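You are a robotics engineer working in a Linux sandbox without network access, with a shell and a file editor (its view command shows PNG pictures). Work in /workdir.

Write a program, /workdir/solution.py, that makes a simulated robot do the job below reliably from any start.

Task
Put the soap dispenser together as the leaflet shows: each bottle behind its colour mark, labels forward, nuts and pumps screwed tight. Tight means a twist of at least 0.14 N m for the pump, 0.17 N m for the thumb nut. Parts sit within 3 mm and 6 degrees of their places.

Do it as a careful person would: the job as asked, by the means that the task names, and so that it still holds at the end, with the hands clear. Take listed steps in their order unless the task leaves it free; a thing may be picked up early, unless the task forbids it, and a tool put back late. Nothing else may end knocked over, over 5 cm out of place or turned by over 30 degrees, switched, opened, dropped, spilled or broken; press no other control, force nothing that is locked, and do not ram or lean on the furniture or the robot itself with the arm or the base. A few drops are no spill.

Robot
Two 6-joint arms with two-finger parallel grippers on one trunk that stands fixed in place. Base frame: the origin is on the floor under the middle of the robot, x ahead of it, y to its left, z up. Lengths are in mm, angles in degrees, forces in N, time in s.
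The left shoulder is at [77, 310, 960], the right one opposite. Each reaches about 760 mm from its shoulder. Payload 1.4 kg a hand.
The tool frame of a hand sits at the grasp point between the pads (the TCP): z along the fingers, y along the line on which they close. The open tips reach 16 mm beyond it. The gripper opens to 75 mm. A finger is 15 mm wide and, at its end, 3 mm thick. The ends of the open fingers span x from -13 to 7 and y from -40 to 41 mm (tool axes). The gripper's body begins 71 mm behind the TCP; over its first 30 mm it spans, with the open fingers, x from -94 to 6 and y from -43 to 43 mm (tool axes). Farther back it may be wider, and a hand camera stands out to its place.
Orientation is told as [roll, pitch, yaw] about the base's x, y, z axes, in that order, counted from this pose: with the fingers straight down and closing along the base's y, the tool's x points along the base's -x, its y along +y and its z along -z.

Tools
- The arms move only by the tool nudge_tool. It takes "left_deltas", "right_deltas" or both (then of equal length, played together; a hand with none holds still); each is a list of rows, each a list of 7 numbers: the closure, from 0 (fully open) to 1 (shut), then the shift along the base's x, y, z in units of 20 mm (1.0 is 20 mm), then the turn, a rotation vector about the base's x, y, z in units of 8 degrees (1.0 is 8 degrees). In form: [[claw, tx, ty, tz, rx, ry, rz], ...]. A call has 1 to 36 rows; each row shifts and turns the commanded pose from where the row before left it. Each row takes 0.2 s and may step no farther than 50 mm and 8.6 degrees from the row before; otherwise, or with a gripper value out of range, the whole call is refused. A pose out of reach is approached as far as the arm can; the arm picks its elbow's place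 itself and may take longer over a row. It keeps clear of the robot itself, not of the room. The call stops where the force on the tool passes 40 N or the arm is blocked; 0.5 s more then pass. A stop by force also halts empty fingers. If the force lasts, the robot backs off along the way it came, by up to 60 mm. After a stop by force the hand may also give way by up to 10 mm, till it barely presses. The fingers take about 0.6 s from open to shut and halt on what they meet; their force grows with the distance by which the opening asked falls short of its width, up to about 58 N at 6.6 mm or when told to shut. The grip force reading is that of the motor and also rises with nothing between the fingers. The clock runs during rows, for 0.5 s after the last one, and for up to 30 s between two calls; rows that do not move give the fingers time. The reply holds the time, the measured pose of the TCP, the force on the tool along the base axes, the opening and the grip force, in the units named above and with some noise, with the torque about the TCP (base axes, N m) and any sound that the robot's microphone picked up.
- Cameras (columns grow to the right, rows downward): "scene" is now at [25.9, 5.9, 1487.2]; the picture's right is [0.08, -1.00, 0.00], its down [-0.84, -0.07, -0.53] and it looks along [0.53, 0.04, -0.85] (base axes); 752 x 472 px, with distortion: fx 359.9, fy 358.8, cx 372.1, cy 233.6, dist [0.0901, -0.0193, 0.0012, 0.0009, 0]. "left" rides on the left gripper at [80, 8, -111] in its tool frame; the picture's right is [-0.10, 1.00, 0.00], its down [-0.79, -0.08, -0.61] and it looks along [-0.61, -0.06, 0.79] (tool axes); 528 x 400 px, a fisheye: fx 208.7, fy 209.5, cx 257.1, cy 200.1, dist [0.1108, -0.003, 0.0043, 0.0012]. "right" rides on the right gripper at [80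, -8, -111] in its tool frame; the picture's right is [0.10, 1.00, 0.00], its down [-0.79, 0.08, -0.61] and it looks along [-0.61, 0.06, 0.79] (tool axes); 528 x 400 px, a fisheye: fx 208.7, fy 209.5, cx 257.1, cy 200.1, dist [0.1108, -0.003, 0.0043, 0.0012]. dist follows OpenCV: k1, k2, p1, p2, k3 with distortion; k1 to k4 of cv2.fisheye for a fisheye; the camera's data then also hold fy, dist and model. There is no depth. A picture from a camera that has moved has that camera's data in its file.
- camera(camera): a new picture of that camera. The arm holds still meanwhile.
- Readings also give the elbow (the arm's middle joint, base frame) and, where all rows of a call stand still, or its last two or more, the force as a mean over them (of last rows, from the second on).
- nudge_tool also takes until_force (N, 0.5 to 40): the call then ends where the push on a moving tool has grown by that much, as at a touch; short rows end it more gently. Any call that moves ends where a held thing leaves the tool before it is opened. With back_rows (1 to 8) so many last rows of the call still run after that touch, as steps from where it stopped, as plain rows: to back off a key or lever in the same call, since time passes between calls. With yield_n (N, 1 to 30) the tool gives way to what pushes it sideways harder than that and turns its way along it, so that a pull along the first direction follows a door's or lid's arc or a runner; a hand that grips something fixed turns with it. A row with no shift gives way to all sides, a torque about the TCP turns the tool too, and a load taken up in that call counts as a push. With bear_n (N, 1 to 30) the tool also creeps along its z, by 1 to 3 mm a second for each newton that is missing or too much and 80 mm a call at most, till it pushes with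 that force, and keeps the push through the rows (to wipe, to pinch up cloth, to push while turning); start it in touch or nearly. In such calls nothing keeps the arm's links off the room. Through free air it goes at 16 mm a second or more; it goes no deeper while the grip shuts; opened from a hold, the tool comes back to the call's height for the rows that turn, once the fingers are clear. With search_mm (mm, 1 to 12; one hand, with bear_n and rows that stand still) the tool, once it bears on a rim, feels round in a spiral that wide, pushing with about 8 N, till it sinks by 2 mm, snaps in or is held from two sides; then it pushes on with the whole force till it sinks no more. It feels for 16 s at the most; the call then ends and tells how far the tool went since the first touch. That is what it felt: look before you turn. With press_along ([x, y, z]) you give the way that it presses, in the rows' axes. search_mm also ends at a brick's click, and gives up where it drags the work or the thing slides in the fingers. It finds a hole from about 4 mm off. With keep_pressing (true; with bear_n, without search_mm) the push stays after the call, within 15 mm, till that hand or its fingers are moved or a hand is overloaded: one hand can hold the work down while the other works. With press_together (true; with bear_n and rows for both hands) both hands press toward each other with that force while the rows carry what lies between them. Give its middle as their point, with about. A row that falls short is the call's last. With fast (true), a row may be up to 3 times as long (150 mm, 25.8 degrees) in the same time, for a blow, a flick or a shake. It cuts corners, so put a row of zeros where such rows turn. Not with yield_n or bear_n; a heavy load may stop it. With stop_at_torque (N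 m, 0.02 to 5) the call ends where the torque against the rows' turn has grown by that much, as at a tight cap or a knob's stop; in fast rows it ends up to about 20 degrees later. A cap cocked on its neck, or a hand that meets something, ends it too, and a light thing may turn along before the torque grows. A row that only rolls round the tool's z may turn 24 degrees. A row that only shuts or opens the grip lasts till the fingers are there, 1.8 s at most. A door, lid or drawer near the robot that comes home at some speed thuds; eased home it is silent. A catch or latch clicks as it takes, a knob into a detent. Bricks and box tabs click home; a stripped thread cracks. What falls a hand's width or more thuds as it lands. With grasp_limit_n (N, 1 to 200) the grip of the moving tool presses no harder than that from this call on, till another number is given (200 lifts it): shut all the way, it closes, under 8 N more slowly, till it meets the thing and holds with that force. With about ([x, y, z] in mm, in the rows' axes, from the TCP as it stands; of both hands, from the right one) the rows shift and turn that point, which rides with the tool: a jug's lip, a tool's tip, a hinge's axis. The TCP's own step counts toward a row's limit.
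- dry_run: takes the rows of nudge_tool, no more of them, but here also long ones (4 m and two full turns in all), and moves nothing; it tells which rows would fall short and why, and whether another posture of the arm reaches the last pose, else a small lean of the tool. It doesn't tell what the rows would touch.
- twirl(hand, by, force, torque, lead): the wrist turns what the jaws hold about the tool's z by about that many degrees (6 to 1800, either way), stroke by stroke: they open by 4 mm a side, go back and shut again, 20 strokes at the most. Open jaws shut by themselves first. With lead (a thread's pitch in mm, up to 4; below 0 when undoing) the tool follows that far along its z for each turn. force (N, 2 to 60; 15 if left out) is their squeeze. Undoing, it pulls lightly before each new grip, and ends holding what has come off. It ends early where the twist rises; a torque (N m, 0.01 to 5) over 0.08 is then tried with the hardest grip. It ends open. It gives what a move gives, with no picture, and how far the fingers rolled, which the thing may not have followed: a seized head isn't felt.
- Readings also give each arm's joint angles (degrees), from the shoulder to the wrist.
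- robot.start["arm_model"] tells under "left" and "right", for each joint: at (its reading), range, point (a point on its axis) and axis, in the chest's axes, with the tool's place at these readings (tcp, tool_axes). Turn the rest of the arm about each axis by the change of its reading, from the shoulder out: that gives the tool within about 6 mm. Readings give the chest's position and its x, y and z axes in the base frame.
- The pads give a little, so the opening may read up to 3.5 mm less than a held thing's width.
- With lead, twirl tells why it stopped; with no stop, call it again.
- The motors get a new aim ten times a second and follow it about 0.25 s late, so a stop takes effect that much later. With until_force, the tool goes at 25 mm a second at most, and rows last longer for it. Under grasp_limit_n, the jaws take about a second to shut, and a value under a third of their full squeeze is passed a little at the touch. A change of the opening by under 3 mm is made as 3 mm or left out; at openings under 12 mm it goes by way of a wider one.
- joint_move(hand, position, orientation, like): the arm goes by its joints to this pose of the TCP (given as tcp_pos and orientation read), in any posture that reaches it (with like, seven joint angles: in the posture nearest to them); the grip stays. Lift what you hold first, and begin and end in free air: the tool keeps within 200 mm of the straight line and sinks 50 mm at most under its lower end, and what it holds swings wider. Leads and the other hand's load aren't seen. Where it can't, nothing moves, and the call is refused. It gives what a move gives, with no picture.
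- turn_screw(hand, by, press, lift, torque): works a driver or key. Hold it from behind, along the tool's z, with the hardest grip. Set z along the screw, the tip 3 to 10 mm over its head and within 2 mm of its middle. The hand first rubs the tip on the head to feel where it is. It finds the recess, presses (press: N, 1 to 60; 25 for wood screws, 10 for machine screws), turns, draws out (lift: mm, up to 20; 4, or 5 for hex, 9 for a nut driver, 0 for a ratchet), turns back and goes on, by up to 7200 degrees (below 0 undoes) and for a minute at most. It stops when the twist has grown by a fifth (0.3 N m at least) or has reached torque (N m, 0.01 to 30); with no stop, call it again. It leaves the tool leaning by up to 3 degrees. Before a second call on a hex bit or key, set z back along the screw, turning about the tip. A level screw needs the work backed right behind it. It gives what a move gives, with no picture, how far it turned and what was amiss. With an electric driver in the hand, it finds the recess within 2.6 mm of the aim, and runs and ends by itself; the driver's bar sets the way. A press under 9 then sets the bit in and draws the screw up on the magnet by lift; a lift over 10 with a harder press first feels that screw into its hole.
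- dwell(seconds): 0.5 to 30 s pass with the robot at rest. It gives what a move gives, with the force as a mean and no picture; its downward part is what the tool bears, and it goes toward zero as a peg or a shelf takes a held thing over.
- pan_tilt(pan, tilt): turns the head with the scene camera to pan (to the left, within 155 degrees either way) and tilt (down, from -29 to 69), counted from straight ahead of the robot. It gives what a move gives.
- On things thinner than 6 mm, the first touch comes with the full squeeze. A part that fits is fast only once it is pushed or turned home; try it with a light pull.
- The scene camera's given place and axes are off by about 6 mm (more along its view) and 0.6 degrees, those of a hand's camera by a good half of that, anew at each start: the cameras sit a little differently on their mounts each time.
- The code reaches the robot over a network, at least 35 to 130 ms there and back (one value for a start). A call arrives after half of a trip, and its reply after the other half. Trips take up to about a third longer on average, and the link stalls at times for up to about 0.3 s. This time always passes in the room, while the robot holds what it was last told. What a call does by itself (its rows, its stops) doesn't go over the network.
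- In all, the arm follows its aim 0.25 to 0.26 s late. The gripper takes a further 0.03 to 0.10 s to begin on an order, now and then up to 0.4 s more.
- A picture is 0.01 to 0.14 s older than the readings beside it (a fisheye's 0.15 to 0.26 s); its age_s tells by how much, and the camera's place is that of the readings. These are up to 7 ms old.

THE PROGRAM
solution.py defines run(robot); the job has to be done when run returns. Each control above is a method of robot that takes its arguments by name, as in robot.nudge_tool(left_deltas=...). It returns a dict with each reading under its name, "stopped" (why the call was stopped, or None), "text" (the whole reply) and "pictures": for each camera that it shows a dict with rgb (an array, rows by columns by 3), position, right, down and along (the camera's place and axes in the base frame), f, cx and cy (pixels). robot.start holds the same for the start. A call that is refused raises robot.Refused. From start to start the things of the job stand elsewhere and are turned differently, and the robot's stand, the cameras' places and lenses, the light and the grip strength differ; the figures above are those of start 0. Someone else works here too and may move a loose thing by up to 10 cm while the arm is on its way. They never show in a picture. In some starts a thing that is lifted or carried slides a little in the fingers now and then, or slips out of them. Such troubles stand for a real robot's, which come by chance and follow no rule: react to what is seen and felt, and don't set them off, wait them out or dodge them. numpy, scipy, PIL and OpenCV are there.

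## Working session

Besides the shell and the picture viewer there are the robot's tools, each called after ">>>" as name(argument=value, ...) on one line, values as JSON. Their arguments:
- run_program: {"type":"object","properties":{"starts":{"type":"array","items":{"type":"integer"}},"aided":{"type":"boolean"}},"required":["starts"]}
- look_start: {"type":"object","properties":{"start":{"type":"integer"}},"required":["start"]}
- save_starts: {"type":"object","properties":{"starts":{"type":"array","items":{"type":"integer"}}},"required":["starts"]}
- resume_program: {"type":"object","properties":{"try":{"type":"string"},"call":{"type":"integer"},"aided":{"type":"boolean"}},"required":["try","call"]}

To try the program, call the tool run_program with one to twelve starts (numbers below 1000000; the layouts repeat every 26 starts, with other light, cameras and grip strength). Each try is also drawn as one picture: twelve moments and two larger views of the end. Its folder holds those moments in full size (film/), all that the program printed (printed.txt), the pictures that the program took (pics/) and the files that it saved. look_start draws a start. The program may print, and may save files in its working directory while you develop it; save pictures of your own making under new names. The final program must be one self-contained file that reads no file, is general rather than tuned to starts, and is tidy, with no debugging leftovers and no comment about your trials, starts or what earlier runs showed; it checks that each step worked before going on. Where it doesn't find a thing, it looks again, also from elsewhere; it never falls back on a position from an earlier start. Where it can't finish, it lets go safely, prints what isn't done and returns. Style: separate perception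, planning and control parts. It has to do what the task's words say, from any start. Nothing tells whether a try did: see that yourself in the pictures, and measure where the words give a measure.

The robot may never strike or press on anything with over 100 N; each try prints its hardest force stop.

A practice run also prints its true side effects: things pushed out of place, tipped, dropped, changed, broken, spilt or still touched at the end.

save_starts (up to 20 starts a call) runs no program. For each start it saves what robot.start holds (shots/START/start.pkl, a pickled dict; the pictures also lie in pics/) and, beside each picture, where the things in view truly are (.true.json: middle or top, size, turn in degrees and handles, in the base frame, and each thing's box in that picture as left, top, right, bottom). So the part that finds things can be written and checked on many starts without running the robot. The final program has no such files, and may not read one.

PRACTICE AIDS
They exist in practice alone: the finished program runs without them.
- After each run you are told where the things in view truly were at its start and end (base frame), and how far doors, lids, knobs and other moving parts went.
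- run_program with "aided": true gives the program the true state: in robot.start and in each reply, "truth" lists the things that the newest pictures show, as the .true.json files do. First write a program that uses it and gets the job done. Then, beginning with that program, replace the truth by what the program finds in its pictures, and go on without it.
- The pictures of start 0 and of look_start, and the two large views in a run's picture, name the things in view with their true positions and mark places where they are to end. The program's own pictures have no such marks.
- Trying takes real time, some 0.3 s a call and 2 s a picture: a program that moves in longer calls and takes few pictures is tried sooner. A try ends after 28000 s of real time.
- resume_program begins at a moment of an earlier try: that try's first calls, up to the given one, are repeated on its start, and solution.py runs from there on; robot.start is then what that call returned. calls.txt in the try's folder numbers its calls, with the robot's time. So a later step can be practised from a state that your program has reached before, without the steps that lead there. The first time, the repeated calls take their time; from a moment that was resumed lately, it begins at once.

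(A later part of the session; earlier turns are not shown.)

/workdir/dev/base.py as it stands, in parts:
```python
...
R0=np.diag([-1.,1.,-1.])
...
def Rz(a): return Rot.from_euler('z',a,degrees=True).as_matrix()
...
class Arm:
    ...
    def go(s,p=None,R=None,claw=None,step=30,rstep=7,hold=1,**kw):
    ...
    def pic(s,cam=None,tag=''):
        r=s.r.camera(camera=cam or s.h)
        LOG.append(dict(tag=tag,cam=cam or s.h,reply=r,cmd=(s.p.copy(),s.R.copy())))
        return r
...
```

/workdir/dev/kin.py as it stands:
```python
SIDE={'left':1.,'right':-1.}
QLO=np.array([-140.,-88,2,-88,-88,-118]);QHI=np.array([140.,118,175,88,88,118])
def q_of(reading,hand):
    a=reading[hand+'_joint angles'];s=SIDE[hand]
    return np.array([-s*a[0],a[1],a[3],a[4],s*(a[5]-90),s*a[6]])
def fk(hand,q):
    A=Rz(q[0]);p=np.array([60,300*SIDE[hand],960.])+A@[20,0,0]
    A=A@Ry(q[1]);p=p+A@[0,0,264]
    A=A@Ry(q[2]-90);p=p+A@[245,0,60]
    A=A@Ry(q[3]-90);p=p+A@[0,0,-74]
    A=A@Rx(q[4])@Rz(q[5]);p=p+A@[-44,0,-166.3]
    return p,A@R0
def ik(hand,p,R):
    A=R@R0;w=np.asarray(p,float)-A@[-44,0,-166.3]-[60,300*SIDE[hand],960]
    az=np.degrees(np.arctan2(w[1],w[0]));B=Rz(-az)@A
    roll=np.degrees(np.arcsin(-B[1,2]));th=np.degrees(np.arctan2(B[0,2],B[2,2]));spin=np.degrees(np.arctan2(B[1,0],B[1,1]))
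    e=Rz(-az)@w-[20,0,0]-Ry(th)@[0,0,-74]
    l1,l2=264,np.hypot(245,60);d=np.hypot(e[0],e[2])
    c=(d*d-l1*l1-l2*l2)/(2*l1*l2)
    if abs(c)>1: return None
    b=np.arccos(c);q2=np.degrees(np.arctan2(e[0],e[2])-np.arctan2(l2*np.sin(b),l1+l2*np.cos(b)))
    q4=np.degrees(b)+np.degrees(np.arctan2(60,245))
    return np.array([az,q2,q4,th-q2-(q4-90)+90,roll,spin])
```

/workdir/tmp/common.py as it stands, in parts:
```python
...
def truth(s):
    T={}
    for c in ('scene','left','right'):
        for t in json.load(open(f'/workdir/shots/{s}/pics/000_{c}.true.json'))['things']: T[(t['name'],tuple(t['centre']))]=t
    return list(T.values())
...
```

```bash
cd /workdir && cat dev/vis.py && cat tmp/common.py tmp/shapes0.py
```

```text
from scipy.ndimage import map_coordinates
GAMMA=2.2
def rv2R(v): return Rot.from_rotvec(v).as_matrix()
class Shape:
    COUNTS=None
    def __init__(s,name,pitch=4.):
        s.name=name;s.pitch=pitch;s.boxes=[];s.cyls=[];s.rows=np.zeros((0,16));s.ne=0
    def _n(s,length,least=1):
        n=max(least,int(round(length/s.pitch)));s.ne+=1
        return n if Shape.COUNTS is None else Shape.COUNTS.setdefault((s.name,s.ne),n)
    def _add(s,P,T,A,B,r,w,crease):
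        one=np.ones((len(P),1));s.rows=np.vstack([s.rows,np.hstack([P,one*T,one*A,one*B,one*r,one*w,one*crease,one*s.ne])])
    def line(s,a,b,w=1.,faces=((0,0,0),(0,0,0)),r=0.,crease=1.,trim=1.5):
        a=np.array(a,float);b=np.array(b,float);L=np.linalg.norm(b-a);t=(b-a)/L;trim+=r;n=s._n(L-2*trim)
        s._add(a+t*(trim+(L-2*trim)*(np.arange(n)[:,None]+.5)/n),t,faces[0],faces[1],r,w,crease)
    def rect(s,x0,x1,y0,y1,z,w=1.,up=0,r=0.,crease=1.,trim=1.5):
        c=[(x0,y0,z),(x1,y0,z),(x1,y1,z),(x0,y1,z)];N=np.array([(0,-1,0),(1,0,0),(0,1,0),(-1,0,0)])
        for i in range(4): s.line(c[i],c[(i+1)%4],w,(N[i]*abs(up),(0,0,up)),r,crease,trim)
    def circle(s,x,y,rad,z,w=1.,up=0,r=0.,crease=1.):
        n=s._n(4*np.pi*rad,10);a=np.arange(n)*2*np.pi/n;N=np.c_[np.cos(a),np.sin(a),0*a]
        s._add(rad*N+[x,y,z],np.c_[-np.sin(a),np.cos(a),0*a],N*abs(up),(0,0,up),r,w,crease)
    def box(s,x0,x1,y0,y1,z0,z1): s.boxes.append([x0,y0,z0,x1,y1,z1])
    def block(s,x0,x1,y0,y1,z0,z1,w=1.,r=0.,crease=1.,foot=1.):
        s.box(x0,x1,y0,y1,z0,z1);s.rect(x0,x1,y0,y1,z1,w,1,r,crease)
        if foot: s.rect(x0,x1,y0,y1,z0,w*foot,-1,r,crease)
        if z1-z0>12:
            for x,a in ((x0,-1),(x1,1)):
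                for y,b in ((y0,-1),(y1,1)): s.line((x,y,z0),(x,y,z1),w,((a,0,0),(0,b,0)),r,crease)
    def cyl(s,x,y,rad,z0,z1,w=1.):
        s.cyls.append([x,y,rad,z0,z1])
        if w:
            n=s._n(2*(z1-z0-2));P=np.c_[np.full(n,x),np.full(n,y),z0+1+(z1-z0-2)*(np.arange(n)+.5)/n]
            for sg in (-1,1): s._add(P,(0,0,sg),0*P,0*P,-rad,w,1)
    def samples(s,eye):
        P,T,A,B=(s.rows[:,i:i+3] for i in (0,3,6,9));r,w,crease,E=s.rows[:,12:].T
        C=P-r[:,None]*(A+B);d=eye-C;m=np.cross(T,d);dist=np.linalg.norm(m,axis=1)+1e-9;m/=dist[:,None]
        a=(A*d).sum(1)>0;b=(B*d).sum(1)>0;plain=~A.any(1)
        m*=np.where((m*(A+B)).sum(1)<0,-1,1)[:,None]
        k=np.minimum(abs(r)/dist,.9)[:,None];m=m*np.sqrt(1-k*k)+k*np.cross(m,T)*np.sign((np.cross(m,T)*d).sum(1))[:,None]
        Q=C+abs(r)[:,None]*np.where((a&b)[:,None],(A+B)*.707,m)
        return Q,T,w*np.where(plain,dist>1.3*abs(r),np.where(a&b,crease,a|b)),E.astype(int),np.where((r<0)[:,None],Q,P)
    def hides(s,eye,P,grow):
        D=P-eye;D=np.where(abs(D)<1e-9,1e-9,D);hit=np.zeros(len(P),bool)
        for b in s.boxes:
            t0=(np.array(b[:3])-grow-eye)/D;t1=(np.array(b[3:])+grow-eye)/D
            near=np.minimum(t0,t1).max(1);far=np.maximum(t0,t1).min(1)
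            hit|=(near<far)&(far>0)&(near<1)
        for x,y,r,z0,z1 in s.cyls:
            o=eye[:2]-[x,y];a=(D[:,:2]**2).sum(1);b=D[:,:2]@o;disc=b*b-a*(o@o-(r+grow)**2);root=np.sqrt(np.maximum(disc,0))
            t0=(z0-grow-eye[2])/D[:,2];t1=(z1+grow-eye[2])/D[:,2]
            near=np.maximum((-b-root)/a,np.minimum(t0,t1));far=np.minimum((-b+root)/a,np.maximum(t0,t1))
            hit|=(disc>0)&(near<far)&(far>0)&(near<1)
        return hit
class Body:
    def __init__(s,shape,t,R): s.shape=shape;s.t=np.array(t,float);s.R=np.array(R,float)
    def world(s,P): return np.asarray(P,float)@s.R.T+s.t
    def local(s,P): return (np.asarray(P,float)-s.t)@s.R
    @property
    def yaw(s): return np.degrees(np.arctan2(s.R[1,0],s.R[0,0]))
class View(Cam):
    def __init__(s,d,mask=None):
        Cam.__init__(s,d)
        h,w=s.rgb.shape[:2];s.free=np.ones((h,w),np.uint8)
        if s.fish:
            v,u=np.mgrid[:h,:w];s.free[np.hypot(u-s.cx,v-s.cy)>262]=0
        if mask is not None: s.free[mask]=0
        s.free[:3]=s.free[-3:]=0;s.free[:,:3]=s.free[:,-3:]=0
        f=cv2.GaussianBlur((s.rgb.astype(np.float32)/255)**GAMMA,(0,0),.6)
        lum=f.mean(2);mid=np.median(lum[s.free>0])
        feat=np.dstack([lum,1.2*(f[...,0]-f[...,2]),1.6*(f[...,1]-.5*(f[...,0]+f[...,2]))])
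        s.gain=(1/GAMMA/mid/(cv2.GaussianBlur(lum,(0,0),1.)/mid+.08)**(1-.5/GAMMA)).astype(np.float32)
        s.gx=cv2.Sobel(feat,cv2.CV_32F,1,0,ksize=3)/8;s.gy=cv2.Sobel(feat,cv2.CV_32F,0,1,ksize=3)/8
        s._maps={}
    def seen(s,uv):
        h,w=s.free.shape;u=np.clip(np.rint(uv[...,0]),0,w-1).astype(int);v=np.clip(np.rint(uv[...,1]),0,h-1).astype(int)
        return s.free[v,u]>0
    def outline(s,body,scene=()):
        eye=body.local(s.p);Pl,T,W,E,K=body.shape.samples(eye)
        keep=(W>0)&~body.shape.hides(eye,K,-.15);P=body.world(Pl)
        for o in scene:
            if o is not body: keep&=~o.shape.hides(o.local(s.p),o.local(P),-.15)
        uv=s.proj(P);t=s.proj(P+.1*T@body.R.T)-uv;ln=np.linalg.norm(t,axis=1)+1e-12
        rng=np.linalg.norm(P-s.p,axis=1)
        keep&=s.seen(uv)&(ln>.1*.25*s.fx/rng)&((P-s.p)@s.R[:,2]>.2*rng)
        n=np.c_[-t[:,1],t[:,0]]/ln[:,None]
        return dict(idx=np.flatnonzero(keep),Pl=Pl[keep],P=P[keep],uv=uv[keep],n=n[keep],w=W[keep],E=E[keep])
    def edges_near(s,uv,n,reach,most=4):
        d=np.arange(-reach-1,reach+1.01,.5);t=np.c_[n[:,1],-n[:,0]]
        gn=0;gt=0
        for a in (-1.,0,1.):
            Q=(uv[:,None]+d[None,:,None]*n[:,None]+a*t[:,None]).astype(np.float32)
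            gx=cv2.remap(s.gx,Q[...,0],Q[...,1],cv2.INTER_CUBIC);gy=cv2.remap(s.gy,Q[...,0],Q[...,1],cv2.INTER_CUBIC)
            gn=gn+gx*n[:,None,:1]+gy*n[:,None,1:];gt=gt+gx*t[:,None,:1]+gy*t[:,None,1:]
        g=np.linalg.norm(gn,axis=2)/3;q=np.linalg.norm(gt,axis=2)/3
        a,b,c=g[:,:-2],g[:,1:-1],g[:,2:]
        peak=(b>a)&(b>=c)&s.seen(uv[:,None]+d[None,1:-1,None]*n[:,None])
        off=d[1:-1]+.25*(a-c)/np.minimum(a-2*b+c,-1e-9)
        Q=(uv[:,None]+d[None,1:-1,None]*n[:,None]).astype(np.float32)
        e=np.maximum(b-1.2*q[:,1:-1],0)*cv2.remap(s.gain,Q[...,0],Q[...,1],cv2.INTER_LINEAR);st=np.where(peak,e*e/(e*e+.035**2),0)
        k=np.argsort(-st,1)[:,:most];i=np.arange(len(uv))[:,None]
        return np.clip(off[i,k],-99,99),st[i,k]
    def edge_maps(s,spread):
        if spread not in s._maps:
            M=[];K=cv2.getStructuringElement(cv2.MORPH_ELLIPSE,(2*spread+1,)*2)
            for a in np.arange(12)*np.pi/12:
                gn=np.linalg.norm(s.gx*np.cos(a)+s.gy*np.sin(a),axis=2);gt=np.linalg.norm(s.gy*np.cos(a)-s.gx*np.sin(a),axis=2)
                e=np.maximum(gn-2*gt,0)*s.gain;m=(e*e/(e*e+.035**2)*s.free).astype(np.float32)
                m=cv2.GaussianBlur(cv2.dilate(m,K),(0,0),.5+.4*spread)
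                m-=.6*cv2.blur(m,(6*spread+9,)*2);M.append(m*s.free)
            s._maps[spread]=np.array(M)
        return s._maps[spread]
    def score(s,uv,n,w,spread):
        M=s.edge_maps(spread);b=np.rint(np.arctan2(n[:,1],n[:,0])/np.pi*12).astype(int)%12
        u=np.clip(np.rint(uv[...,0]),0,M.shape[2]-1).astype(int);v=np.clip(np.rint(uv[...,1]),0,M.shape[1]-1).astype(int)
        return M[b,v,u]@w/w.sum()
    def slope(s,P,n):
        return np.stack([((s.proj(P+e*.05)-s.proj(P-e*.05))*n).sum(1)/.1 for e in np.eye(3)],1)
def aim_camera(view,bodies,scene=(),span=7.):
    O=[view.outline(b,scene) for b in bodies];P=np.vstack([o['P'] for o in O]);n=np.vstack([o['n'] for o in O]);w=np.concatenate([o['w'] for o in O])
    k=max(1,len(P)//350);P,n,w=P[::k],n[::k],w[::k]
    X=(P-view.p)@view.R;ax=X.mean(0);ax/=np.linalg.norm(ax);e1=np.cross(ax,[0,1,0]);e1/=np.linalg.norm(e1);e2=np.cross(ax,e1)
    g=np.radians(np.arange(-span,span+.01,.7));V=np.array([a*e1+b*e2 for a in g for b in g]);best=[]
    for dz in (-12,0,12):
      for c in np.radians([-5,-2.5,0,2.5,5]):
        Rs=rv2R(V+c*ax);sc=view.score(view.projc(np.einsum('nj,kji->kni',X-dz*ax,Rs)),n,w,2);i=sc.argmax();best.append((sc[i],dz,Rs[i]))
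    sc,dz,R=max(best,key=lambda b:b[0]);view.p=view.p+view.R@ax*dz;view.R=view.R@R
    return sc
def soft_match(r,st,sig):
    k=st*np.exp(-.5*(r/sig)**2);tot=k.sum(1)
    return (k*r).sum(1)/(tot+1e-9),tot/(tot+.15)
def refine(view,bodies,scene=(),cam_sd=None,body_sd=None,sigmas=(4,2.5,1.5,1,.7)):
    """cam_sd / body_sd[i]: 6 prior deviations (mm, deg); 0 holds a coordinate fixed"""
    body_sd=body_sd or [None]*len(bodies);sd=np.concatenate([np.zeros(6) if x is None else np.array(x,float) for x in [cam_sd]+list(body_sd)]).reshape(-1,6)
    sd[:,3:]=np.radians(sd[:,3:]);sd=sd.ravel();act=sd>0;x=np.zeros(len(sd));H=None
    for sig in sigmas:
        O=[view.outline(b,scene) for b in bodies]
        for o in O:
            if len(o['P']): o['off'],o['st']=view.edges_near(o['uv'],o['n'],int(np.ceil(2.5*sig)))
        for it in range(4):
            H=np.diag(1/np.where(act,sd,1)**2);g=-H@x
            for i,(b,o) in enumerate(zip(bodies,O)):
                if not len(o['P']): o['c']=o['r']=np.zeros(0);continue
                P=b.world(o['Pl']);r=o['off']-((view.proj(P)-o['uv'])*o['n']).sum(1)[:,None]
                o['r'],o['c']=soft_match(r,o['st'],sig);G=view.slope(P,o['n']);J=np.zeros((len(P),len(sd)))
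                J[:,:3]=-G;J[:,3:6]=-np.cross(P-view.p,G);J[:,6*i+6:6*i+9]=G;J[:,6*i+9:6*i+12]=np.cross(P-b.t,G)
                w=o['c']*o['w']/(1+sig**2);H=H+J.T@(J*w[:,None]);g=g+J.T@(w*o['r'])
            if not act.any(): break
            d=np.zeros(len(sd));d[act]=1.3*np.linalg.solve(H[np.ix_(act,act)],g[act]);x+=d;d=d.reshape(-1,6)
            view.p=view.p+d[0,:3];view.R=rv2R(d[0,3:])@view.R
            for b,e in zip(bodies,d[1:]): b.t=b.t+e[:3];b.R=rv2R(e[3:])@b.R
    return O,H
def draw(view,bodies,scene=(),sc=3,pad=15):
    O=[view.outline(b,scene) for b in bodies];uv=np.vstack([o['uv'] for o in O]);h,w=view.free.shape
    x0,y0=np.maximum(uv.min(0)-pad,0).astype(int);x1,y1=np.minimum(uv.max(0)+pad,[w,h]).astype(int)
    im=cv2.resize(view.rgb[y0:y1,x0:x1,::-1],None,fx=sc,fy=sc,interpolation=cv2.INTER_CUBIC)
    for u,v in uv: cv2.circle(im,(int(((u-x0+.5)*sc-.5)*16),int(((v-y0+.5)*sc-.5)*16)),14,(255,0,255),-1,cv2.LINE_AA,4)
    return im
def tile(ims,cols,f='tmp/a.png',maxw=1600):
    ims=list(ims);rows=[]
    for i in range(0,len(ims),cols):
        h=max(m.shape[0] for m in ims[i:i+cols]);rows.append(np.hstack([cv2.copyMakeBorder(m,0,h-m.shape[0],0,2,0) for m in ims[i:i+cols]]))
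    w=max(r.shape[1] for r in rows);m=np.vstack([cv2.copyMakeBorder(r,0,2,0,w-r.shape[1],0) for r in rows])
    if w>maxw: m=cv2.resize(m,None,fx=maxw/w,fy=maxw/w,interpolation=cv2.INTER_AREA)
    cv2.imwrite(f,m)
import json,glob
exec(open('/workdir/dev/base.py').read());exec(open('/workdir/dev/kin.py').read());exec(open('/workdir/dev/cam.py').read())
np.set_printoptions(suppress=True,linewidth=200,precision=2)
def loadpic(run,n):
    f=sorted(glob.glob(f'{run}/pics/{int(n):03d}_*.png'))[0]
    d=json.load(open(f[:-4]+'.json'));d['rgb']=cv2.imread(f)[:,:,::-1].copy();return d
def truth(s):
    T={}
    for c in ('scene','left','right'):
        for t in json.load(open(f'/workdir/shots/{s}/pics/000_{c}.true.json'))['things']: T[(t['name'],tuple(t['centre']))]=t
    return list(T.values())
exec(open('/workdir/dev/vis.py').read())
def grip_mask(L,h):
    ims=np.array([cv2.GaussianBlur(e['pic']['rgb'].max(2),(0,0),1) for e in L if e.get('cam')==h])
    m=(np.percentile(ims,70,axis=0)<85).astype(np.uint8);m[:160]=0
    m=cv2.morphologyEx(m,cv2.MORPH_CLOSE,np.ones((7,7),np.uint8));m[300:]=1
    return cv2.dilate(m,np.ones((7,7),np.uint8))>0
def fit_dims(make,P,items,free,sigmas=(2.5,2,1.5,1.2,1,.8,.7,.7),verbose=True):
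    """items: (view, [bodies], scene, cam_sd, body_sd); bodies whose shape.name matches make(P).name share dims"""
    Shape.COUNTS={};P=dict(P);name=make(P).name
    for sig in sigmas:
        S=make(P);Sd=[make({**P,k:P[k]+.05}) for k in free];HH=np.eye(len(free))*.02;gg=np.zeros(len(free));cs=[]
        for v,bodies,scene,cam_sd,body_sd in items:
            for b in list(bodies)+list(scene):
                if b.shape.name==name: b.shape=S
            O,_=refine(v,bodies,scene,cam_sd,body_sd,sigmas=(sig,))
            sd=np.concatenate([np.zeros(6) if x is None else np.array(x,float) for x in [cam_sd]+list(body_sd or [None]*len(bodies))]).reshape(-1,6);sd[:,3:]=np.radians(sd[:,3:]);sd=sd.ravel();act=sd>0
            Js=[];ws=[];rs=[]
            for i,(b,o) in enumerate(zip(bodies,O)):
                if not len(o['P']): continue
                Pw=b.world(o['Pl']);G=v.slope(Pw,o['n']);J=np.zeros((len(Pw),len(sd)+len(free)))
                J[:,:3]=-G;J[:,3:6]=-np.cross(Pw-v.p,G);J[:,6*i+6:6*i+9]=G;J[:,6*i+9:6*i+12]=np.cross(Pw-b.t,G)
                if b.shape.name==name:
                    eye=b.local(v.p);P0=S.samples(eye)[0][o['idx']]
                    for k,s2 in enumerate(Sd): J[:,len(sd)+k]=(((s2.samples(eye)[0][o['idx']]-P0)@b.R.T)*G).sum(1)/.05
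                    cs.append(o['c'].mean())
                Js.append(J);ws.append(o['c']*o['w']/(1+sig**2));rs.append(o['r'])
            if not Js: continue
            J=np.vstack(Js)[:,np.r_[act,np.ones(len(free),bool)]];w=np.concatenate(ws);r=np.concatenate(rs);H=J.T@(J*w[:,None]);g=J.T@(w*r);n=act.sum()
            A=H[:n,:n]+np.diag(1/sd[act]**2);K=np.linalg.solve(A,H[:n,n:]).T if n else np.zeros((len(free),0))
            HH+=H[n:,n:]-K@H[:n,n:];gg+=g[n:]-K@g[:n]
        d=np.linalg.solve(HH,gg)*1.5
        for k,x in zip(free,d): P[k]=round(P[k]+float(x),2)
        if verbose: print(sig,round(np.mean(cs),3),{k:P[k] for k in free})
    Shape.COUNTS=None
    S=make(P)
    for v,bodies,scene,_,_ in items:
        for b in list(bodies)+list(scene):
            if b.shape.name==name: b.shape=S
    return P
def NS(p): return type('o',(),p)
HP=dict(bx=120,by=62,bz=9,br=1.5,wz=37.5,yc=22,pitch=56.3,pin=25.3,px=85.2,py=29,postx=108.7,postr=5.7,postz=103,studr=2.3,studz=117,rx=81.6,ry0=-55.5,ry1=-12.5,rz=11)
def holder_shape(p):
    g=NS(p);s=Shape('holder')
    s.block(-g.bx,g.bx,-g.by,g.by,0,g.bz,r=g.br,crease=.7,foot=.5)
    s.rect(-g.px,g.px,g.yc-g.py,g.yc+g.py,g.wz,.5)
    s.box(-g.px,g.px,g.yc-g.py,g.yc-g.pin,g.bz,g.wz);s.box(-g.px,g.px,g.yc+g.pin,g.yc+g.py,g.bz,g.wz)
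    xs=[-g.px]
    for i in (-1,0,1):
        s.rect(i*g.pitch-g.pin,i*g.pitch+g.pin,g.yc-g.pin,g.yc+g.pin,g.wz);xs+=[i*g.pitch-g.pin,i*g.pitch+g.pin]
    xs.append(g.px)
    for i in range(4): s.box(xs[2*i],xs[2*i+1],g.yc-g.py,g.yc+g.py,g.bz,g.wz)
    for a in (-1,1):
        for b in (-1,1): s.line((a*g.px,g.yc+b*g.py,g.bz),(a*g.px,g.yc+b*g.py,g.wz),.5)
        s.cyl(a*g.postx,g.yc,g.postr,g.bz,g.postz,.5);s.cyl(a*g.postx,g.yc,g.studr,g.postz,g.studz,.5);s.circle(a*g.postx,g.yc,g.postr,g.postz,1);s.circle(a*g.postx,g.yc,g.studr,g.studz,1)
        s.circle(a*g.postx,g.yc,g.postr,g.bz,1)
    s.rect(-g.rx,g.rx,g.ry0,g.ry1,g.rz,.3)
    return s
BP=dict(h=24,z0=0,sz=92,r=4,nr=11,ni=8,top=114)
def bottle_shape(p):
    g=NS(p);s=Shape('bottle',3)
    s.block(-g.h,g.h,-g.h,g.h,g.z0,g.sz,r=g.r,crease=.25);s.cyl(0,0,g.nr,g.sz,g.top);s.circle(0,0,g.nr,g.top,.7,1,crease=.6);s.circle(0,0,g.ni,g.top);s.circle(0,0,g.nr,g.sz,.4)
    return s
PP=dict(x=119,y=21,t=4,pitch=56.3,hr=12,sx=108.7,sr=3.5)
def plate_shape(p):
    g=NS(p);s=Shape('plate',3)
    s.rect(-g.x,g.x,-g.y,g.y,g.t);s.box(-g.x,g.x,-g.y,g.y,0,g.t)
    for i in (-1,0,1): s.circle(i*g.pitch,0,g.hr,g.t)
    for i in (-1,1): s.circle(i*g.sx,0,g.sr,g.t)
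    return s
NP=dict(r=12.3,h=15,hole=3,z0=0)
def nut_shape(p):
    g=NS(p);s=Shape('nut',2.5)
    s.cyl(0,0,g.r,g.z0,g.h);s.circle(0,0,g.r,g.h);s.circle(0,0,g.r,g.z0,.5);s.circle(0,0,g.hole,g.h)
    return s
DP=dict(x=80,y=20,h=17,z0=0,r=1,rib=20,ribz=15)
def pan_shape(p):
    g=NS(p);s=Shape('pan',3)
    s.box(-g.x,g.x,-g.y,g.y,g.z0,g.h);s.rect(-g.x,g.x,-g.y,g.y,g.h,1,1,g.r,.2,5);s.rect(-g.x,g.x,-g.y,g.y,g.z0,1,-1,g.r,.2,5)
    return s
UP=dict(cr=15,ch=24,r=2,sr=4.5,hr=10,h0=35,h1=45,ny=26,nx=4,n0=36,n1=43,tr=2,tl=60)
def pump_shape(p):
    g=NS(p);s=Shape('pump',2.5)
    s.cyl(0,0,g.cr,0,g.ch);s.circle(0,0,g.cr,0,1,-1);s.circle(0,0,g.cr,g.ch,1,1,g.r,.3)
    s.cyl(0,0,g.sr,g.ch,g.h0);s.cyl(0,0,g.hr,g.h0,g.h1);s.circle(0,0,g.hr,g.h0,1,-1,1,.3);s.circle(0,0,g.hr,g.h1,1,1,1,.5)
    s.block(-g.nx,g.nx,-g.ny,-g.hr+1,g.n0,g.n1,r=.8,crease=.3)
    s.cyl(0,0,g.tr,-g.tl,0,.5)
    return s
OP=dict(x=110,y=160,z=9,r=1.5)
def board_shape(p):
    g=NS(p);s=Shape('board',8);s.block(-g.x,g.x,-g.y,g.y,0,g.z,r=g.r,crease=.5,foot=.5);return s
RP=dict(x=100,y0=90,y1=130,z1=81,z0=76,leg=95)
def rack_shape(p):
    g=NS(p);s=Shape('rack',5);s.block(-g.x,g.x,g.y0,g.y1,g.z0,g.z1,foot=.5)
    s.box(-g.x,-g.leg,g.y0,g.y1,9,g.z0);s.box(g.leg,g.x,g.y0,g.y1,9,g.z0)
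    return s
MAKE=dict(holder=holder_shape,bottle=bottle_shape,plate=plate_shape,nut=nut_shape,pan=pan_shape,pump=pump_shape,board=board_shape,rack=rack_shape)
import os
DIMS=pickle.load(open('/workdir/tmp/dims.pkl','rb')) if os.path.exists('/workdir/tmp/dims.pkl') else dict(holder=HP,bottle=BP,plate=PP,nut=NP,pan=DP,pump=UP,board=OP,rack=RP)
def world_of(tr):
    B=[];mk=lambda n:MAKE[n](DIMS[n])
    for t in tr:
        n=t['name'];c=np.array([*t['centre'][:2],t['foot_top_z'][0]]);R=Rz(t['yaw'])
        k={'dispenser holder':'holder','lock plate':'plate','thumb nut':'nut','drip pan':'pan','pump':'pump','bottle board':'board','pump board':'board'}.get(n,'bottle' if 'refill' in n else None)
        if k=='pump': c=c+R@[0,5.5,60]
        if k: B.append(Body(mk(k),c,R))
        if n=='pump board': B.append(Body(mk('rack'),c,R))
    return B
```

```bash
cd /workdir && cat tmp/f6.py; cat tmp/e3.py; cat tmp/e4.py; python3 -c "
import pickle;print(pickle.load(open('tmp/dims.pkl','rb')))"; cat shots/0/pics/000_scene.true.json | head -c 2500
```

```text
exec(open('tmp/common.py').read())
from scipy.optimize import least_squares
MOUNT={}
for h in SIDE:
    mp=[];mR=[]
    for s in range(26):
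        d=pickle.load(open(f'shots/{s}/start.pkl','rb'));c=Cam(d['pictures'][h]);tR=ori2R(d[h+'_orientation'])
        mp.append(tR.T@(c.p-d[h+'_tcp_pos']));mR.append(tR.T@c.R)
    MOUNT[h]=(np.mean(mp,0),Rot.from_matrix(mR).mean().as_matrix());print(h,MOUNT[h][0],np.std(mp,0),Rot.from_matrix(mR).mean().as_rotvec(degrees=True),Rot.from_matrix(mR).as_rotvec(degrees=True).std(0))
keys=pickle.load(open('tmp/poses4_2.2.pkl','rb'));Ls={};D={}
def torques(h,q):
    A=Rz(q[0]);p=A@[20,0,0];J=[(np.zeros(3),np.array([0,0,1.])),(p,A[:,1])];M=[]
    A=A@Ry(q[1]);M.append((1.4,p+A@[0,0,130],1));p=p+A@[0,0,264];J.append((p,A[:,1]))
    A=A@Ry(q[2]-90);M.append((1.,p+A@[120,0,50],2));p=p+A@[245,0,60];J.append((p,A[:,1]))
    A=A@Ry(q[3]-90);M.append((.45,p+A@[0,0,-55],3));p=p+A@[0,0,-74];J.append((p,A[:,0]))
    A=A@Rx(q[4]);J.append((p,A[:,2]));A=A@Rz(q[5]);M.append((1.,p+A@[-5,0,-65],5))
    return np.array([sum(np.cross(c-o,[0,0,-9.81*m])@a for m,c,k in M if k>=j) for j,(o,a) in enumerate(J)])/1000
prev={}
for run,s,i,p,R in keys:
    if run not in Ls: Ls[run]=pickle.load(open(f'runs/{run}/log.pkl','rb'))
    e=Ls[run][i];h=e['cam'];c=Cam(e['pic']);mp,mR=MOUNT[h]
    tR=c.R@mR.T;q=ik(h,c.p-tR@mp,tR);dq=q-prev.get((s,h),q);prev[s,h]=q
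    D.setdefault((s,h),[]).append(dict(q=q,p=p,R=R,lag=e['qc']-q,dir=np.tanh(dq/.5),tau=torques(h,q)))
pickle.dump((MOUNT,D),open('tmp/armdata.pkl','wb'))
def model(x,e,h,use):
    q=e['q'];dq=x[:6].copy()
    if 't' in use: dq+=x[12:18]*e['tau']
    if 'b' in use: dq+=x[18:24]*e['dir']
    if 'g' in use: dq+=x[24:30]*(q-[0,15,100,55,0,0])/50
    if 'l' in use: dq+=x[36:42]*e['lag']
    if 's' in use: dq+=x[42:48]*np.tanh(e['tau']/.05)
    tp,tR=fk(h,q+dq);mp,mR=MOUNT[h];p=tp+tR@(mp+x[6:9]);R=tR@rv2R(np.radians(x[9:12]))@mR
    if 'B' in use: o=np.array([60,300*SIDE[h],920]);Q=rv2R(np.radians(x[33:36]));p=o+Q@(p-o)+x[30:33];R=Q@R
    return p,R
def res(x,L,h,use):
    out=[]
    for e in L:
        p,R=model(x,e,h,use);f=np.array([0,-20,170.])
        out.append(np.r_[p+R@f-e['p']-e['R']@f,4*Rot.from_matrix(R@e['R'].T).as_rotvec(degrees=True)])
    return np.array(out)
if __name__=='__main__':
  for use in ('','t','tb','tg','tB','tl','ts','tbg','tbgB'):
    o=[]
    for k,L in D.items():
        r=least_squares(lambda x:np.r_[res(x,L,k[1],use).ravel(),x*.15],np.zeros(48),loss='soft_l1');e=res(r.x,L,k[1],use)
        o.append(np.r_[np.sqrt((e[:,:3]**2).sum(1).mean()),np.sqrt((e[:,3:]**2).sum(1).mean())/4])
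        if use=='tbg': print(k,*[n+str(r.x[i:i+6].round(1)) for n,i in (('off',0),('mnt',6),('tau',12),('bl',18),('g',24))])
    print(use,np.round(o,2).tolist())
def ok(h,p,R,m=4):
    q=ik(h,p,R)
    return q is not None and (q>QLO+m).all() and (q<QHI-m).all() and q[2]>32
def qmove(A,q1):
    h=A.h;q0=ik(h,A.p,A.R);n=max(1,int(np.ceil((abs(q1-q0)/[3,3,3,5,5,6]).max())));rows=[]
    for i in range(1,n+1):
        P,R=fk(h,q0+(q1-q0)*i/n)
        rv=Rot.from_matrix(R@A.R.T).as_rotvec(degrees=True);d=P-A.p
        k=int(np.ceil(max(np.linalg.norm(rv)/8.3,np.linalg.norm(d)/48,1e-6)))
        rows+=[[A.claw,*(d/20/k),*(rv/8/k)]]*k;A.p,A.R=P,R
    rows+=[[A.claw,0,0,0,0,0,0]]*2
    for i in range(0,len(rows),36): A.last=A.r.nudge_tool(**{h+'_deltas':[[float(x) for x in r] for r in rows[i:i+36]]})
def shot(A,tag,cam=None):
    r=A.r.camera(camera=cam or A.h)
    LOG.append(dict(tag=tag,hand=A.h,cam=cam or A.h,pic=r['pictures'][cam or A.h],read={k:v for k,v in A.last.items() if k not in('pictures','text')},qc=ik(A.h,A.p,A.R)))
def pose(h,p,tilt,spin,side=0):
    az=np.degrees(np.arctan2(p[1]-300*SIDE[h],p[0]-60))
    return Rz(az)@Ry(-tilt)@Rx(side)@Rz(spin)@R0
def tour(A,c,n,rng,tag,zlo=900,zhi=950,rad=50):
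    V=[]
    while len(V)<n:
        tilt=rng.uniform(0,32);spin=rng.uniform(-105,105) if len(V)%2 else rng.uniform(-40,40)
        p=np.array([c[0]+rng.uniform(-rad,rad),c[1]+rng.uniform(-rad,rad),rng.uniform(zlo,zhi)])
        R=pose(A.h,p,tilt,spin,rng.uniform(-8,8))
        if ok(A.h,p,R) and p[0]<570: V.append(ik(A.h,p,R))
    V.sort(key=lambda q:q[5]+rng.normal(0,25))
    for q in V: qmove(A,q);shot(A,tag)
def run(robot):
    T={}
    for t in robot.start['truth']: T.setdefault(t['name'],t)
    LOG.append(dict(tag='start',truth=robot.start['truth'],start=robot.start))
    L=Arm(robot,'left');Rr=Arm(robot,'right');rng=np.random.default_rng(int(T['dispenser holder']['centre'][0]))
    H=T['dispenser holder']['centre']
    try:
        qmove(Rr,np.array([-35,5,100,75,0,30.]))
        tour(L,H,16,rng,'holder')
        tour(L,T['bottle board']['centre'],8,rng,'bb',rad=70)
        qmove(L,np.array([35,5,100,75,0,-30.]))
        tour(Rr,T['pump board']['centre'],12,rng,'pb',rad=70)
        tour(Rr,[H[0]-20,H[1]-30],8,rng,'holder')
        qmove(Rr,np.array([-35,5,100,75,0,30.]))
        shot(Rr,'scene','scene')
    finally: save()
def send(A,Q,hold=0):
    rows=[]
    for q in Q:
        P,R=fk(A.h,q);rv=Rot.from_matrix(R@A.R.T).as_rotvec(degrees=True);d=P-A.p
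        k=int(np.ceil(max(np.linalg.norm(rv)/8.5,np.linalg.norm(d)/49,1e-6)))
        rows+=[[A.claw,*(d/20/k),*(rv/8/k)]]*k;A.p,A.R=P,R
    rows+=[[A.claw,0,0,0,0,0,0]]*hold
    for i in range(0,len(rows),36): A.last=A.r.nudge_tool(**{A.h+'_deltas':[[float(x) for x in r] for r in rows[i:i+36]]})
    l=A.last;h=A.h
    q=ik(h,np.array(l[h+'_tcp_pos']),ori2R(l[h+'_orientation']))
    LOG.append(dict(tag=TAG[0],h=h,qc=Q[-1],q=q,F=l[h+'_force'],T=l[h+'_wrist_torque'],t=l['time_s'],stop=l['stopped']))
    return q
TAG=['']
def run(robot):
    rng=np.random.default_rng(0);H=np.array([.35,1.15,1.0,.8,.55,.7]);S=np.array([1,1,-1,1,1,1])
    try:
      for h,q0 in (('left',np.array([-25,25,90,55,0,-20.])),('right',np.array([35,30,80,45,0,10.]))):
        A=Arm(robot,h);qa=ik(h,A.p,A.R);TAG[0]='go'
        send(A,[qa+(q0-qa)*i/25 for i in range(1,26)])
        TAG[0]='ramp';q=q0.copy()
        if h=='left':
          for sg in [1]*30+[-1]*45:
            q=q+sg*.1*S*np.array([.5,1,1,1,1,1]);send(A,[q])
        for name,a0,a1,n,rep in (('A',1.6,.6,16,1),('B',2.2,.7,16,1),('C',2.2,.7,32,1),('D',1.5,.6,16,2),('E',1.25,1.25,14,1),('F',3,.8,24,1)):
            for k in range(7):
                TAG[0]='kick';send(A,[q0+rng.normal(0,2,6)*H]*2)
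                TAG[0]=name;Q=[]
                for i,a in enumerate(np.linspace(a0,a1,n)): Q+=[q0+a*H*S*(-1)**i]*rep
                if name=='E': Q+=[q0+a*H*S*(-1)**i for i,a in enumerate((1.1,.9,.7))]
                send(A,Q+[q0])
        TAG[0]='go';qa=np.array([35*SIDE[h],5,100,75,0,0.]);send(A,[q0+(qa-q0)*i/25 for i in range(1,26)])
    finally: save()
{'holder': {'bx': 118.55, 'by': 60.4, 'bz': 10.66, 'br': 0.0, 'wz': 39.17, 'yc': 21.98, 'pitch': 55.92, 'pin': 25.32, 'px': 84.65, 'py': 28.72, 'postx': 108.02, 'postr': 5.91, 'postz': 103.39, 'studr': 2.62, 'studz': 116.55, 'rx': 83.11, 'ry0': -56.09, 'ry1': -12.85, 'rz': 12.98}, 'bottle': {'h': 23.8, 'z0': 0.55, 'sz': 89.8, 'r': 4.23, 'nr': 10.82, 'ni': 7.8, 'top': 114.36}, 'plate': {'x': 118.89, 'y': 20.96, 't': 4, 'pitch': 55.94, 'hr': 12.3, 'sx': 107.93, 'sr': 3.48}, 'nut': {'r': 12.2, 'h': 15.21, 'hole': 3.04, 'z0': 3.9}, 'pan': {'x': 79.72, 'y': 19.62, 'h': 17.04, 'z0': 2.18, 'r': 0.0, 'rib': 20, 'ribz': 15}, 'pump': {'cr': 14.82, 'ch': 20.68, 'r': 1.06, 'sr': 5.06, 'hr': 9.82, 'h0': 34.68, 'h1': 44.58, 'ny': 25.53, 'nx': 3.05, 'n0': 36.99, 'n1': 44.06, 'tr': 2.44, 'tl': 60}, 'board': {'x': 110.16, 'y': 160.3, 'z': 9, 'r': 2.53}, 'rack': {'x': 99.8, 'y0': 94.51, 'y1': 134.54, 'z1': 81.11, 'z0': 75.8, 'leg': 95}}
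{"time_s": 0.0, "things": [{"name": "dispenser holder", "centre": [467.0, 77.0, 798.0], "size": [240.0, 124.0, 117.0], "yaw": -64.0, "tilt": 0, "foot_top_z": [740.0, 857.0], "box": [305, 187, 417, 275]}, {"name": "shampoo refill bottle", "centre": [546.0, 324.0, 806.0], "size": [48.0, 48.0, 114.0], "yaw": -30.0, "tilt": 0, "foot_top_z": [749.0, 863.0], "box": [242, 169, 279, 211]}, {"name": "conditioner refill bottle", "centre": [487.0, 420.0, 806.0], "size": [48.0, 48.0, 114.0], "yaw": -119.0, "tilt": 0, "foot_top_z": [749.0, 863.0], "box": [193, 186, 234, 230]}, {"name": "body wash refill bottle", "centre": [456.0, 303.0, 806.0], "size": [48.0, 48.0, 114.0], "yaw": -143.0, "tilt": 0, "foot_top_z": [749.0, 863.0], "box": [242, 201, 279, 244]}, {"name": "lock plate", "centre": [414.0, -154.0, 763.0], "size": [238.0, 42.0, 4.0], "yaw": 6.0, "tilt": 0, "foot_top_z": [761.0, 765.0], "box": [444, 216, 480, 312]}, {"name": "drip pan", "centre": [357.0, 403.0, 757.0], "size": [160.0, 40.0, 17.0], "yaw": -83.0, "tilt": 0, "foot_top_z": [749.0, 766.0], "box": [168, 255, 248, 277]}, {"name": "pump", "centre": [558.0, -134.0, 813.0], "size": [30.0, 41.0, 105.0], "yaw": -84.0, "tilt": 0, "foot_top_z": [761.0, 866.0], "box": [448, 175, 463, 207]}, {"name": "pump", "centre": [565.0, -204.0, 813.0], "size": [30.0, 41.0, 105.0], "yaw": -84.0, "tilt": 0, "foot_top_z": [761.0, 866.0], "box": [477, 174, 495, 206]}, {"name": "pump", "centre": [572.0, -274.0, 813.0], "size": [30.0, 41.0, 105.0], "yaw": -84.0, "tilt": 0, "foot_top_z": [761.0, 866.0], "box": [506, 173, 527, 206]}, {"name": "thumb nut", "centre": [373.0, -269.0, 756.0], "size": [25.0, 25.0, 15.0], "yaw": -166.0, "tilt": 0, "foot_top_z": [749.0, 764.0], "box": [509, 276, 523, 288]}, {"name": "thumb nut", "centre": [473.0, -277.0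, 756.0], "size": [25.0, 25.0, 15.0], "yaw": -61.0, "tilt": 0, "foot_top_z": [749.0, 764.0], "box": [508, 236, 521, 248]}, {"name": "note block", "centre": [308.0, 585.0, 780.0], "size": [52.0, 16.0, 80.0], "yaw": -86.0, "tilt": 0, "foot_top_z": [740.0, 820.0], "box": [82, 264, 135, 289]}, {"name": "bottle board", "centre": [449.0, 390.0, 744.0], "size": [220.0, 320.0, 9.0], "yaw": -83.0, "tilt": 0, "foot_top_z": [740.0, 749.0], "box": [164, 180, 282, 301]}, {"name": "steel cup", "centre": [308.0, 680.0, 777.0], "size": [52.0, 52.0, 75.0], "yaw": -90.0, "tilt": 0, "foot_top_z": [740.0, 815.0], "box": [42, 255, 90, 293]}, {"name": "green caddy", "centre": [485.0, 630.0, 772.0], "size": [170
```

View /workdir/start0/pics/000_scene.png

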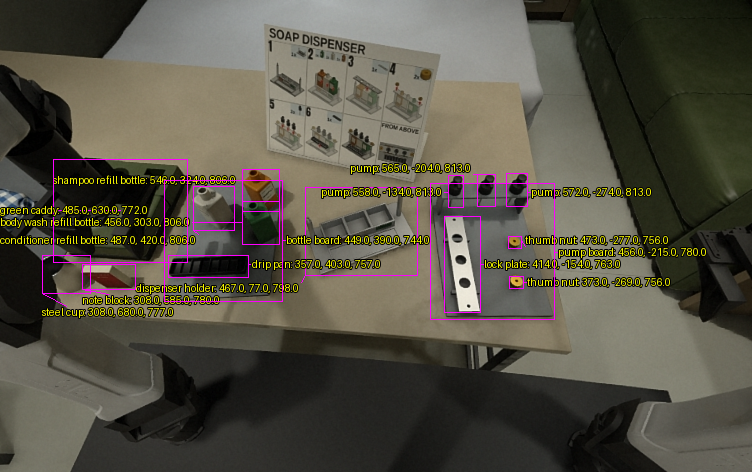

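```bash
cd /workdir && cat > tmp/lay.py <<'E'
exec(open('tmp/common.py').read())
for s in range(26):
    T=truth(s);g=lambda n:[t for t in T if t['name']==n]
    H=g('dispenser holder')[0];c=np.array(H['centre'][:2]);R=Rz(H['yaw'])[:2,:2]
    pts=[c+R@[x,22] for x in (-108,-56,0,56,108)]
    dl=[int(np.hypot(*(p-[60,300]))) for p in pts];dr=[int(np.hypot(*(p-[60,-300]))) for p in pts]
    bb=g('bottle board')[0];pb=g('pump board')[0]
    print(s,'H',c,H['yaw'],'dl',dl,'dr',dr,'bb',bb['centre'][:2],bb['yaw'],'pb',pb['centre'][:2],pb['yaw'],'pumps dr',[int(np.hypot(*(np.array(t['centre'][:2])-[60,-300]))) for t in g('pump')],'dl',[int(np.hypot(*(np.array(t['centre'][:2])-[60,300]))) for t in g('pump')])
E
python3 tmp/lay.py
```

```text
0 H [467.  77.] -64.0 dl [396, 434, 477, 522, 566] dr [614, 593, 575, 562, 555] bb [449.0, 390.0] -83.0 pb [456.0, -215.0] -84.0 pumps dr [524, 514, 512] dl [660, 713, 769]
1 H [429. 134.] -12.0 dl [294, 345, 400, 455, 507] dr [547, 565, 589, 616, 645] bb [443.0, 439.0] -81.0 pb [450.0, -173.0] -89.0 pumps dr [537, 516, 504] dl [640, 686, 737]
2 H [488. 132.] -49.0 dl [380, 422, 470, 519, 566] dr [646, 636, 630, 628, 631] bb [450.0, 433.0] -90.0 pb [441.0, -150.0] -88.0 pumps dr [537, 514, 499] dl [617, 663, 714]
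3 H [370. 115.] 10.0 dl [270, 304, 347, 392, 437] dr [463, 495, 533, 574, 614] bb [396.0, 461.0] -98.0 pb [404.0, -120.0] -96.0 pumps dr [517, 483, 456] dl [585, 625, 670]
4 H [488.  77.] 103.0 dl [544, 505, 466, 430, 401] dr [506, 525, 551, 580, 611] bb [451.0, 382.0] -91.0 pb [463.0, -197.0] -92.0 pumps dr [542, 521, 510] dl [671, 716, 765]
5 H [374. 149.] 18.0 dl [261, 293, 333, 377, 421] dr [482, 518, 561, 606, 649] bb [397.0, 493.0] -87.0 pb [392.0, -136.0] -89.0 pumps dr [499, 471, 452] dl [571, 618, 670]
6 H [444. 138.] 175.0 dl [526, 476, 424, 372, 325] dr [636, 600, 564, 532, 506] bb [383.0, 352.0] -91.0 pb [404.0, -131.0] -85.0 pumps dr [510, 486, 470] dl [569, 619, 672]
7 H [399. 183.] -159.0 dl [458, 416, 373, 334, 302] dr [672, 626, 578, 531, 490] bb [388.0, 454.0] -85.0 pb [401.0, -119.0] -93.0 pumps dr [515, 482, 458] dl [576, 618, 666]
8 H [490.  79.] -13.0 dl [373, 423, 478, 533, 584] dr [537, 561, 591, 624, 658] bb [441.0, 328.0] -78.0 pb [453.0, -171.0] -92.0 pumps dr [541, 517, 502] dl [647, 691, 738]
9 H [343. 160.] 177.0 dl [424, 375, 325, 276, 233] dr [582, 550, 520, 495, 476] bb [382.0, 458.0] -98.0 pb [409.0, -40.0] -91.0 pumps dr [564, 525, 494] dl [534, 571, 615]
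10 H [424. 174.] 28.0 dl [302, 331, 369, 411, 452] dr [512, 557, 607, 657, 705] bb [450.0, 439.0] -92.0 pb [437.0, -170.0] -84.0 pumps dr [523, 506, 498] dl [617, 668, 723]
11 H [484.   7.] -76.0 dl [457, 490, 530, 572, 613] dr [591, 566, 543, 526, 515] bb [402.0, 335.0] -88.0 pb [394.0, -265.0] -94.0 pumps dr [458, 444, 441] dl [673, 724, 778]
12 H [410. 159.] -172.0 dl [483, 436, 388, 343, 303] dr [645, 604, 561, 522, 488] bb [388.0, 386.0] -91.0 pb [381.0, -176.0] -85.0 pumps dr [470, 450, 440] dl [581, 634, 691]
13 H [343. 135.] -28.0 dl [219, 271, 327, 383, 435] dr [542, 539, 540, 548, 560] bb [390.0, 397.0] -89.0 pb [402.0, -143.0] -88.0 pumps dr [504, 478, 462] dl [581, 630, 682]
14 H [433. 111.] 10.0 dl [322, 360, 405, 452, 498] dr [490, 526, 568, 612, 655] bb [463.0, 437.0] -90.0 pb [455.0, -145.0] -85.0 pumps dr [550, 530, 518] dl [618, 666, 717]
15 H [358. 189.] 169.0 dl [428, 377, 322, 268, 218] dr [599, 574, 552, 534, 522] bb [390.0, 438.0] -98.0 pb [408.0, -131.0] -87.0 pumps dr [515, 489, 471] dl [576, 624, 675]
16 H [365. 136.] 19.0 dl [264, 293, 330, 372, 414] dr [464, 502, 545, 590, 634] bb [374.0, 437.0] -93.0 pb [411.0, -132.0] -89.0 pumps dr [517, 491, 472] dl [583, 630, 680]
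17 H [485.  92.] -41.0 dl [377, 426, 479, 532, 583] dr [598, 596, 600, 608, 620] bb [433.0, 364.0] -95.0 pb [456.0, -203.0] -90.0 pumps dr [532, 515, 506] dl [665, 713, 764]
18 H [471. 119.] -77.0 dl [414, 437, 466, 501, 536] dr [668, 636, 605, 578, 556] bb [388.0, 397.0] -82.0 pb [414.0, -173.0] -89.0 pumps dr [502, 480, 468] dl [611, 660, 713]
19 H [369. 118.] -17.0 dl [248, 299, 354, 409, 460] dr [516, 525, 540, 561, 584] bb [393.0, 474.0] -85.0 pb [391.0, -121.0] -90.0 pumps dr [506, 475, 454] dl [562, 608, 659]
20 H [408. 138.] 20.0 dl [298, 329, 368, 411, 454] dr [484, 525, 571, 618, 664] bb [445.0, 433.0] -88.0 pb [453.0, -159.0] -89.0 pumps dr [544, 521, 508] dl [634, 679, 729]
21 H [351. 127.] -22.0 dl [228, 280, 335, 391, 443] dr [526, 529, 538, 552, 570] bb [328.0, 363.0] -88.0 pb [354.0, -177.0] -93.0 pumps dr [448, 420, 401] dl [581, 630, 682]
22 H [403. 131.] -8.0 dl [273, 322, 376, 430, 481] dr [525, 544, 569, 599, 629] bb [395.0, 383.0] -93.0 pb [411.0, -209.0] -87.0 pumps dr [485, 470, 464] dl [628, 681, 737]
23 H [394. 179.] 165.0 dl [464, 413, 357, 302, 251] dr [609, 585, 563, 546, 534] bb [387.0, 465.0] -92.0 pb [393.0, -108.0] -86.0 pumps dr [513, 485, 465] dl [547, 596, 648]
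24 H [495.  57.] 98.0 dl [554, 517, 480, 447, 421] dr [494, 516, 544, 576, 609] bb [500.0, 340.0] -93.0 pb [506.0, -235.0] -91.0 pumps dr [572, 558, 554] dl [726, 772, 821]
25 H [392. 163.] 29.0 dl [283, 308, 342, 381, 420] dr [486, 530, 579, 629, 677] bb [394.0, 444.0] -97.0 pb [408.0, -125.0] -93.0 pumps dr [519, 487, 464] dl [585, 628, 676]
```

```bash
cd /workdir && ls runs/004_start0/pics | head -80 | tr '\n' ' '; cat tmp/sheet.py; cat runs/007_start0/printed.txt | tail -20; ls runs/007_start0
```

```text
000_left.json 000_left.png 000_right.json 000_right.png 000_scene.json 000_scene.png 002_scene.json 002_scene.png 007_left.json 007_left.png 011_left.json 011_left.png 016_left.json 016_left.png 021_left.json 021_left.png 026_left.json 026_left.png 030_left.json 030_left.png 035_left.json 035_left.png 040_left.json 040_left.png 044_left.json 044_left.png 048_left.json 048_left.png 050_left.json 050_left.png 053_left.json 053_left.png 059_left.json 059_left.png 063_left.json 063_left.png 068_left.json 068_left.png 073_left.json 073_left.png 078_left.json 078_left.png 082_left.json 082_left.png 090_right.json 090_right.png 094_right.json 094_right.png 099_right.json 099_right.png 104_right.json 104_right.png 109_right.json 109_right.png 114_right.json 114_right.png 119_right.json 119_right.png 124_right.json 124_right.png 125_scene.json 125_scene.png import sys,cv2,numpy as np,glob,os
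# usage: sheet.py run cols scale id...
run=sys.argv[1];cols=int(sys.argv[2]);sc=float(sys.argv[3]);ims=[]
for a in sys.argv[4:]:
    crop=None
    if ':' in a: a,c=a.split(':');crop=[int(x) for x in c.split(',')]
    f=sorted(glob.glob(f'{run}/pics/{int(a):03d}_*.png'))[0]
    im=cv2.imread(f)
    if crop: im=im[crop[1]:crop[3],crop[0]:crop[2]]
    im=cv2.resize(im,None,fx=sc,fy=sc,interpolation=cv2.INTER_CUBIC)
    cv2.putText(im,os.path.basename(f)[:-4],(5,20),0,0.6,(0,255,255),2);ims.append(im)
h=max(i.shape[0] for i in ims);w=max(i.shape[1] for i in ims)
ims=[cv2.copyMakeBorder(i,0,h-i.shape[0],0,w-i.shape[1],0) for i in ims]
while len(ims)%cols: ims.append(np.zeros_like(ims[0]))
cv2.imwrite('tmp/a.png',np.vstack([np.hstack(ims[i:i+cols]) for i in range(0,len(ims),cols)]))
calls.txt
film
film.png
log.pkl
pics
printed.txt
solution.py
```

```bash
cd /workdir && cat > tmp/e5.py <<'E'
def run(robot):
    T={}
    for t in robot.start['truth']: T.setdefault(t['name'],t)
    H=T['dispenser holder'];c=np.array([*H['centre'][:2],740.]);R=Rz(H['yaw'])
    A=Arm(robot,'left')
    p0=c+R@[-50,-35,0]
    Rt=Rz(H['yaw']+0)@R0
    A.go(p=[p0[0],p0[1],980],R=Rt,claw=1,hold=3)
    A.go(p=[p0[0],p0[1],800],step=15,hold=3);A.pic()
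    A.go(p=[p0[0],p0[1],785],step=5,hold=3);A.pic()
    for i in range(6):
        A.go(p=A.p+R@[0,20,0],step=4,hold=2)
    A.pic();A.pic('scene')
    A.go(p=A.p+[0,0,200])
E
cat dev/base.py dev/kin.py tmp/e5.py > solution.py
```

```text
(no output)
```

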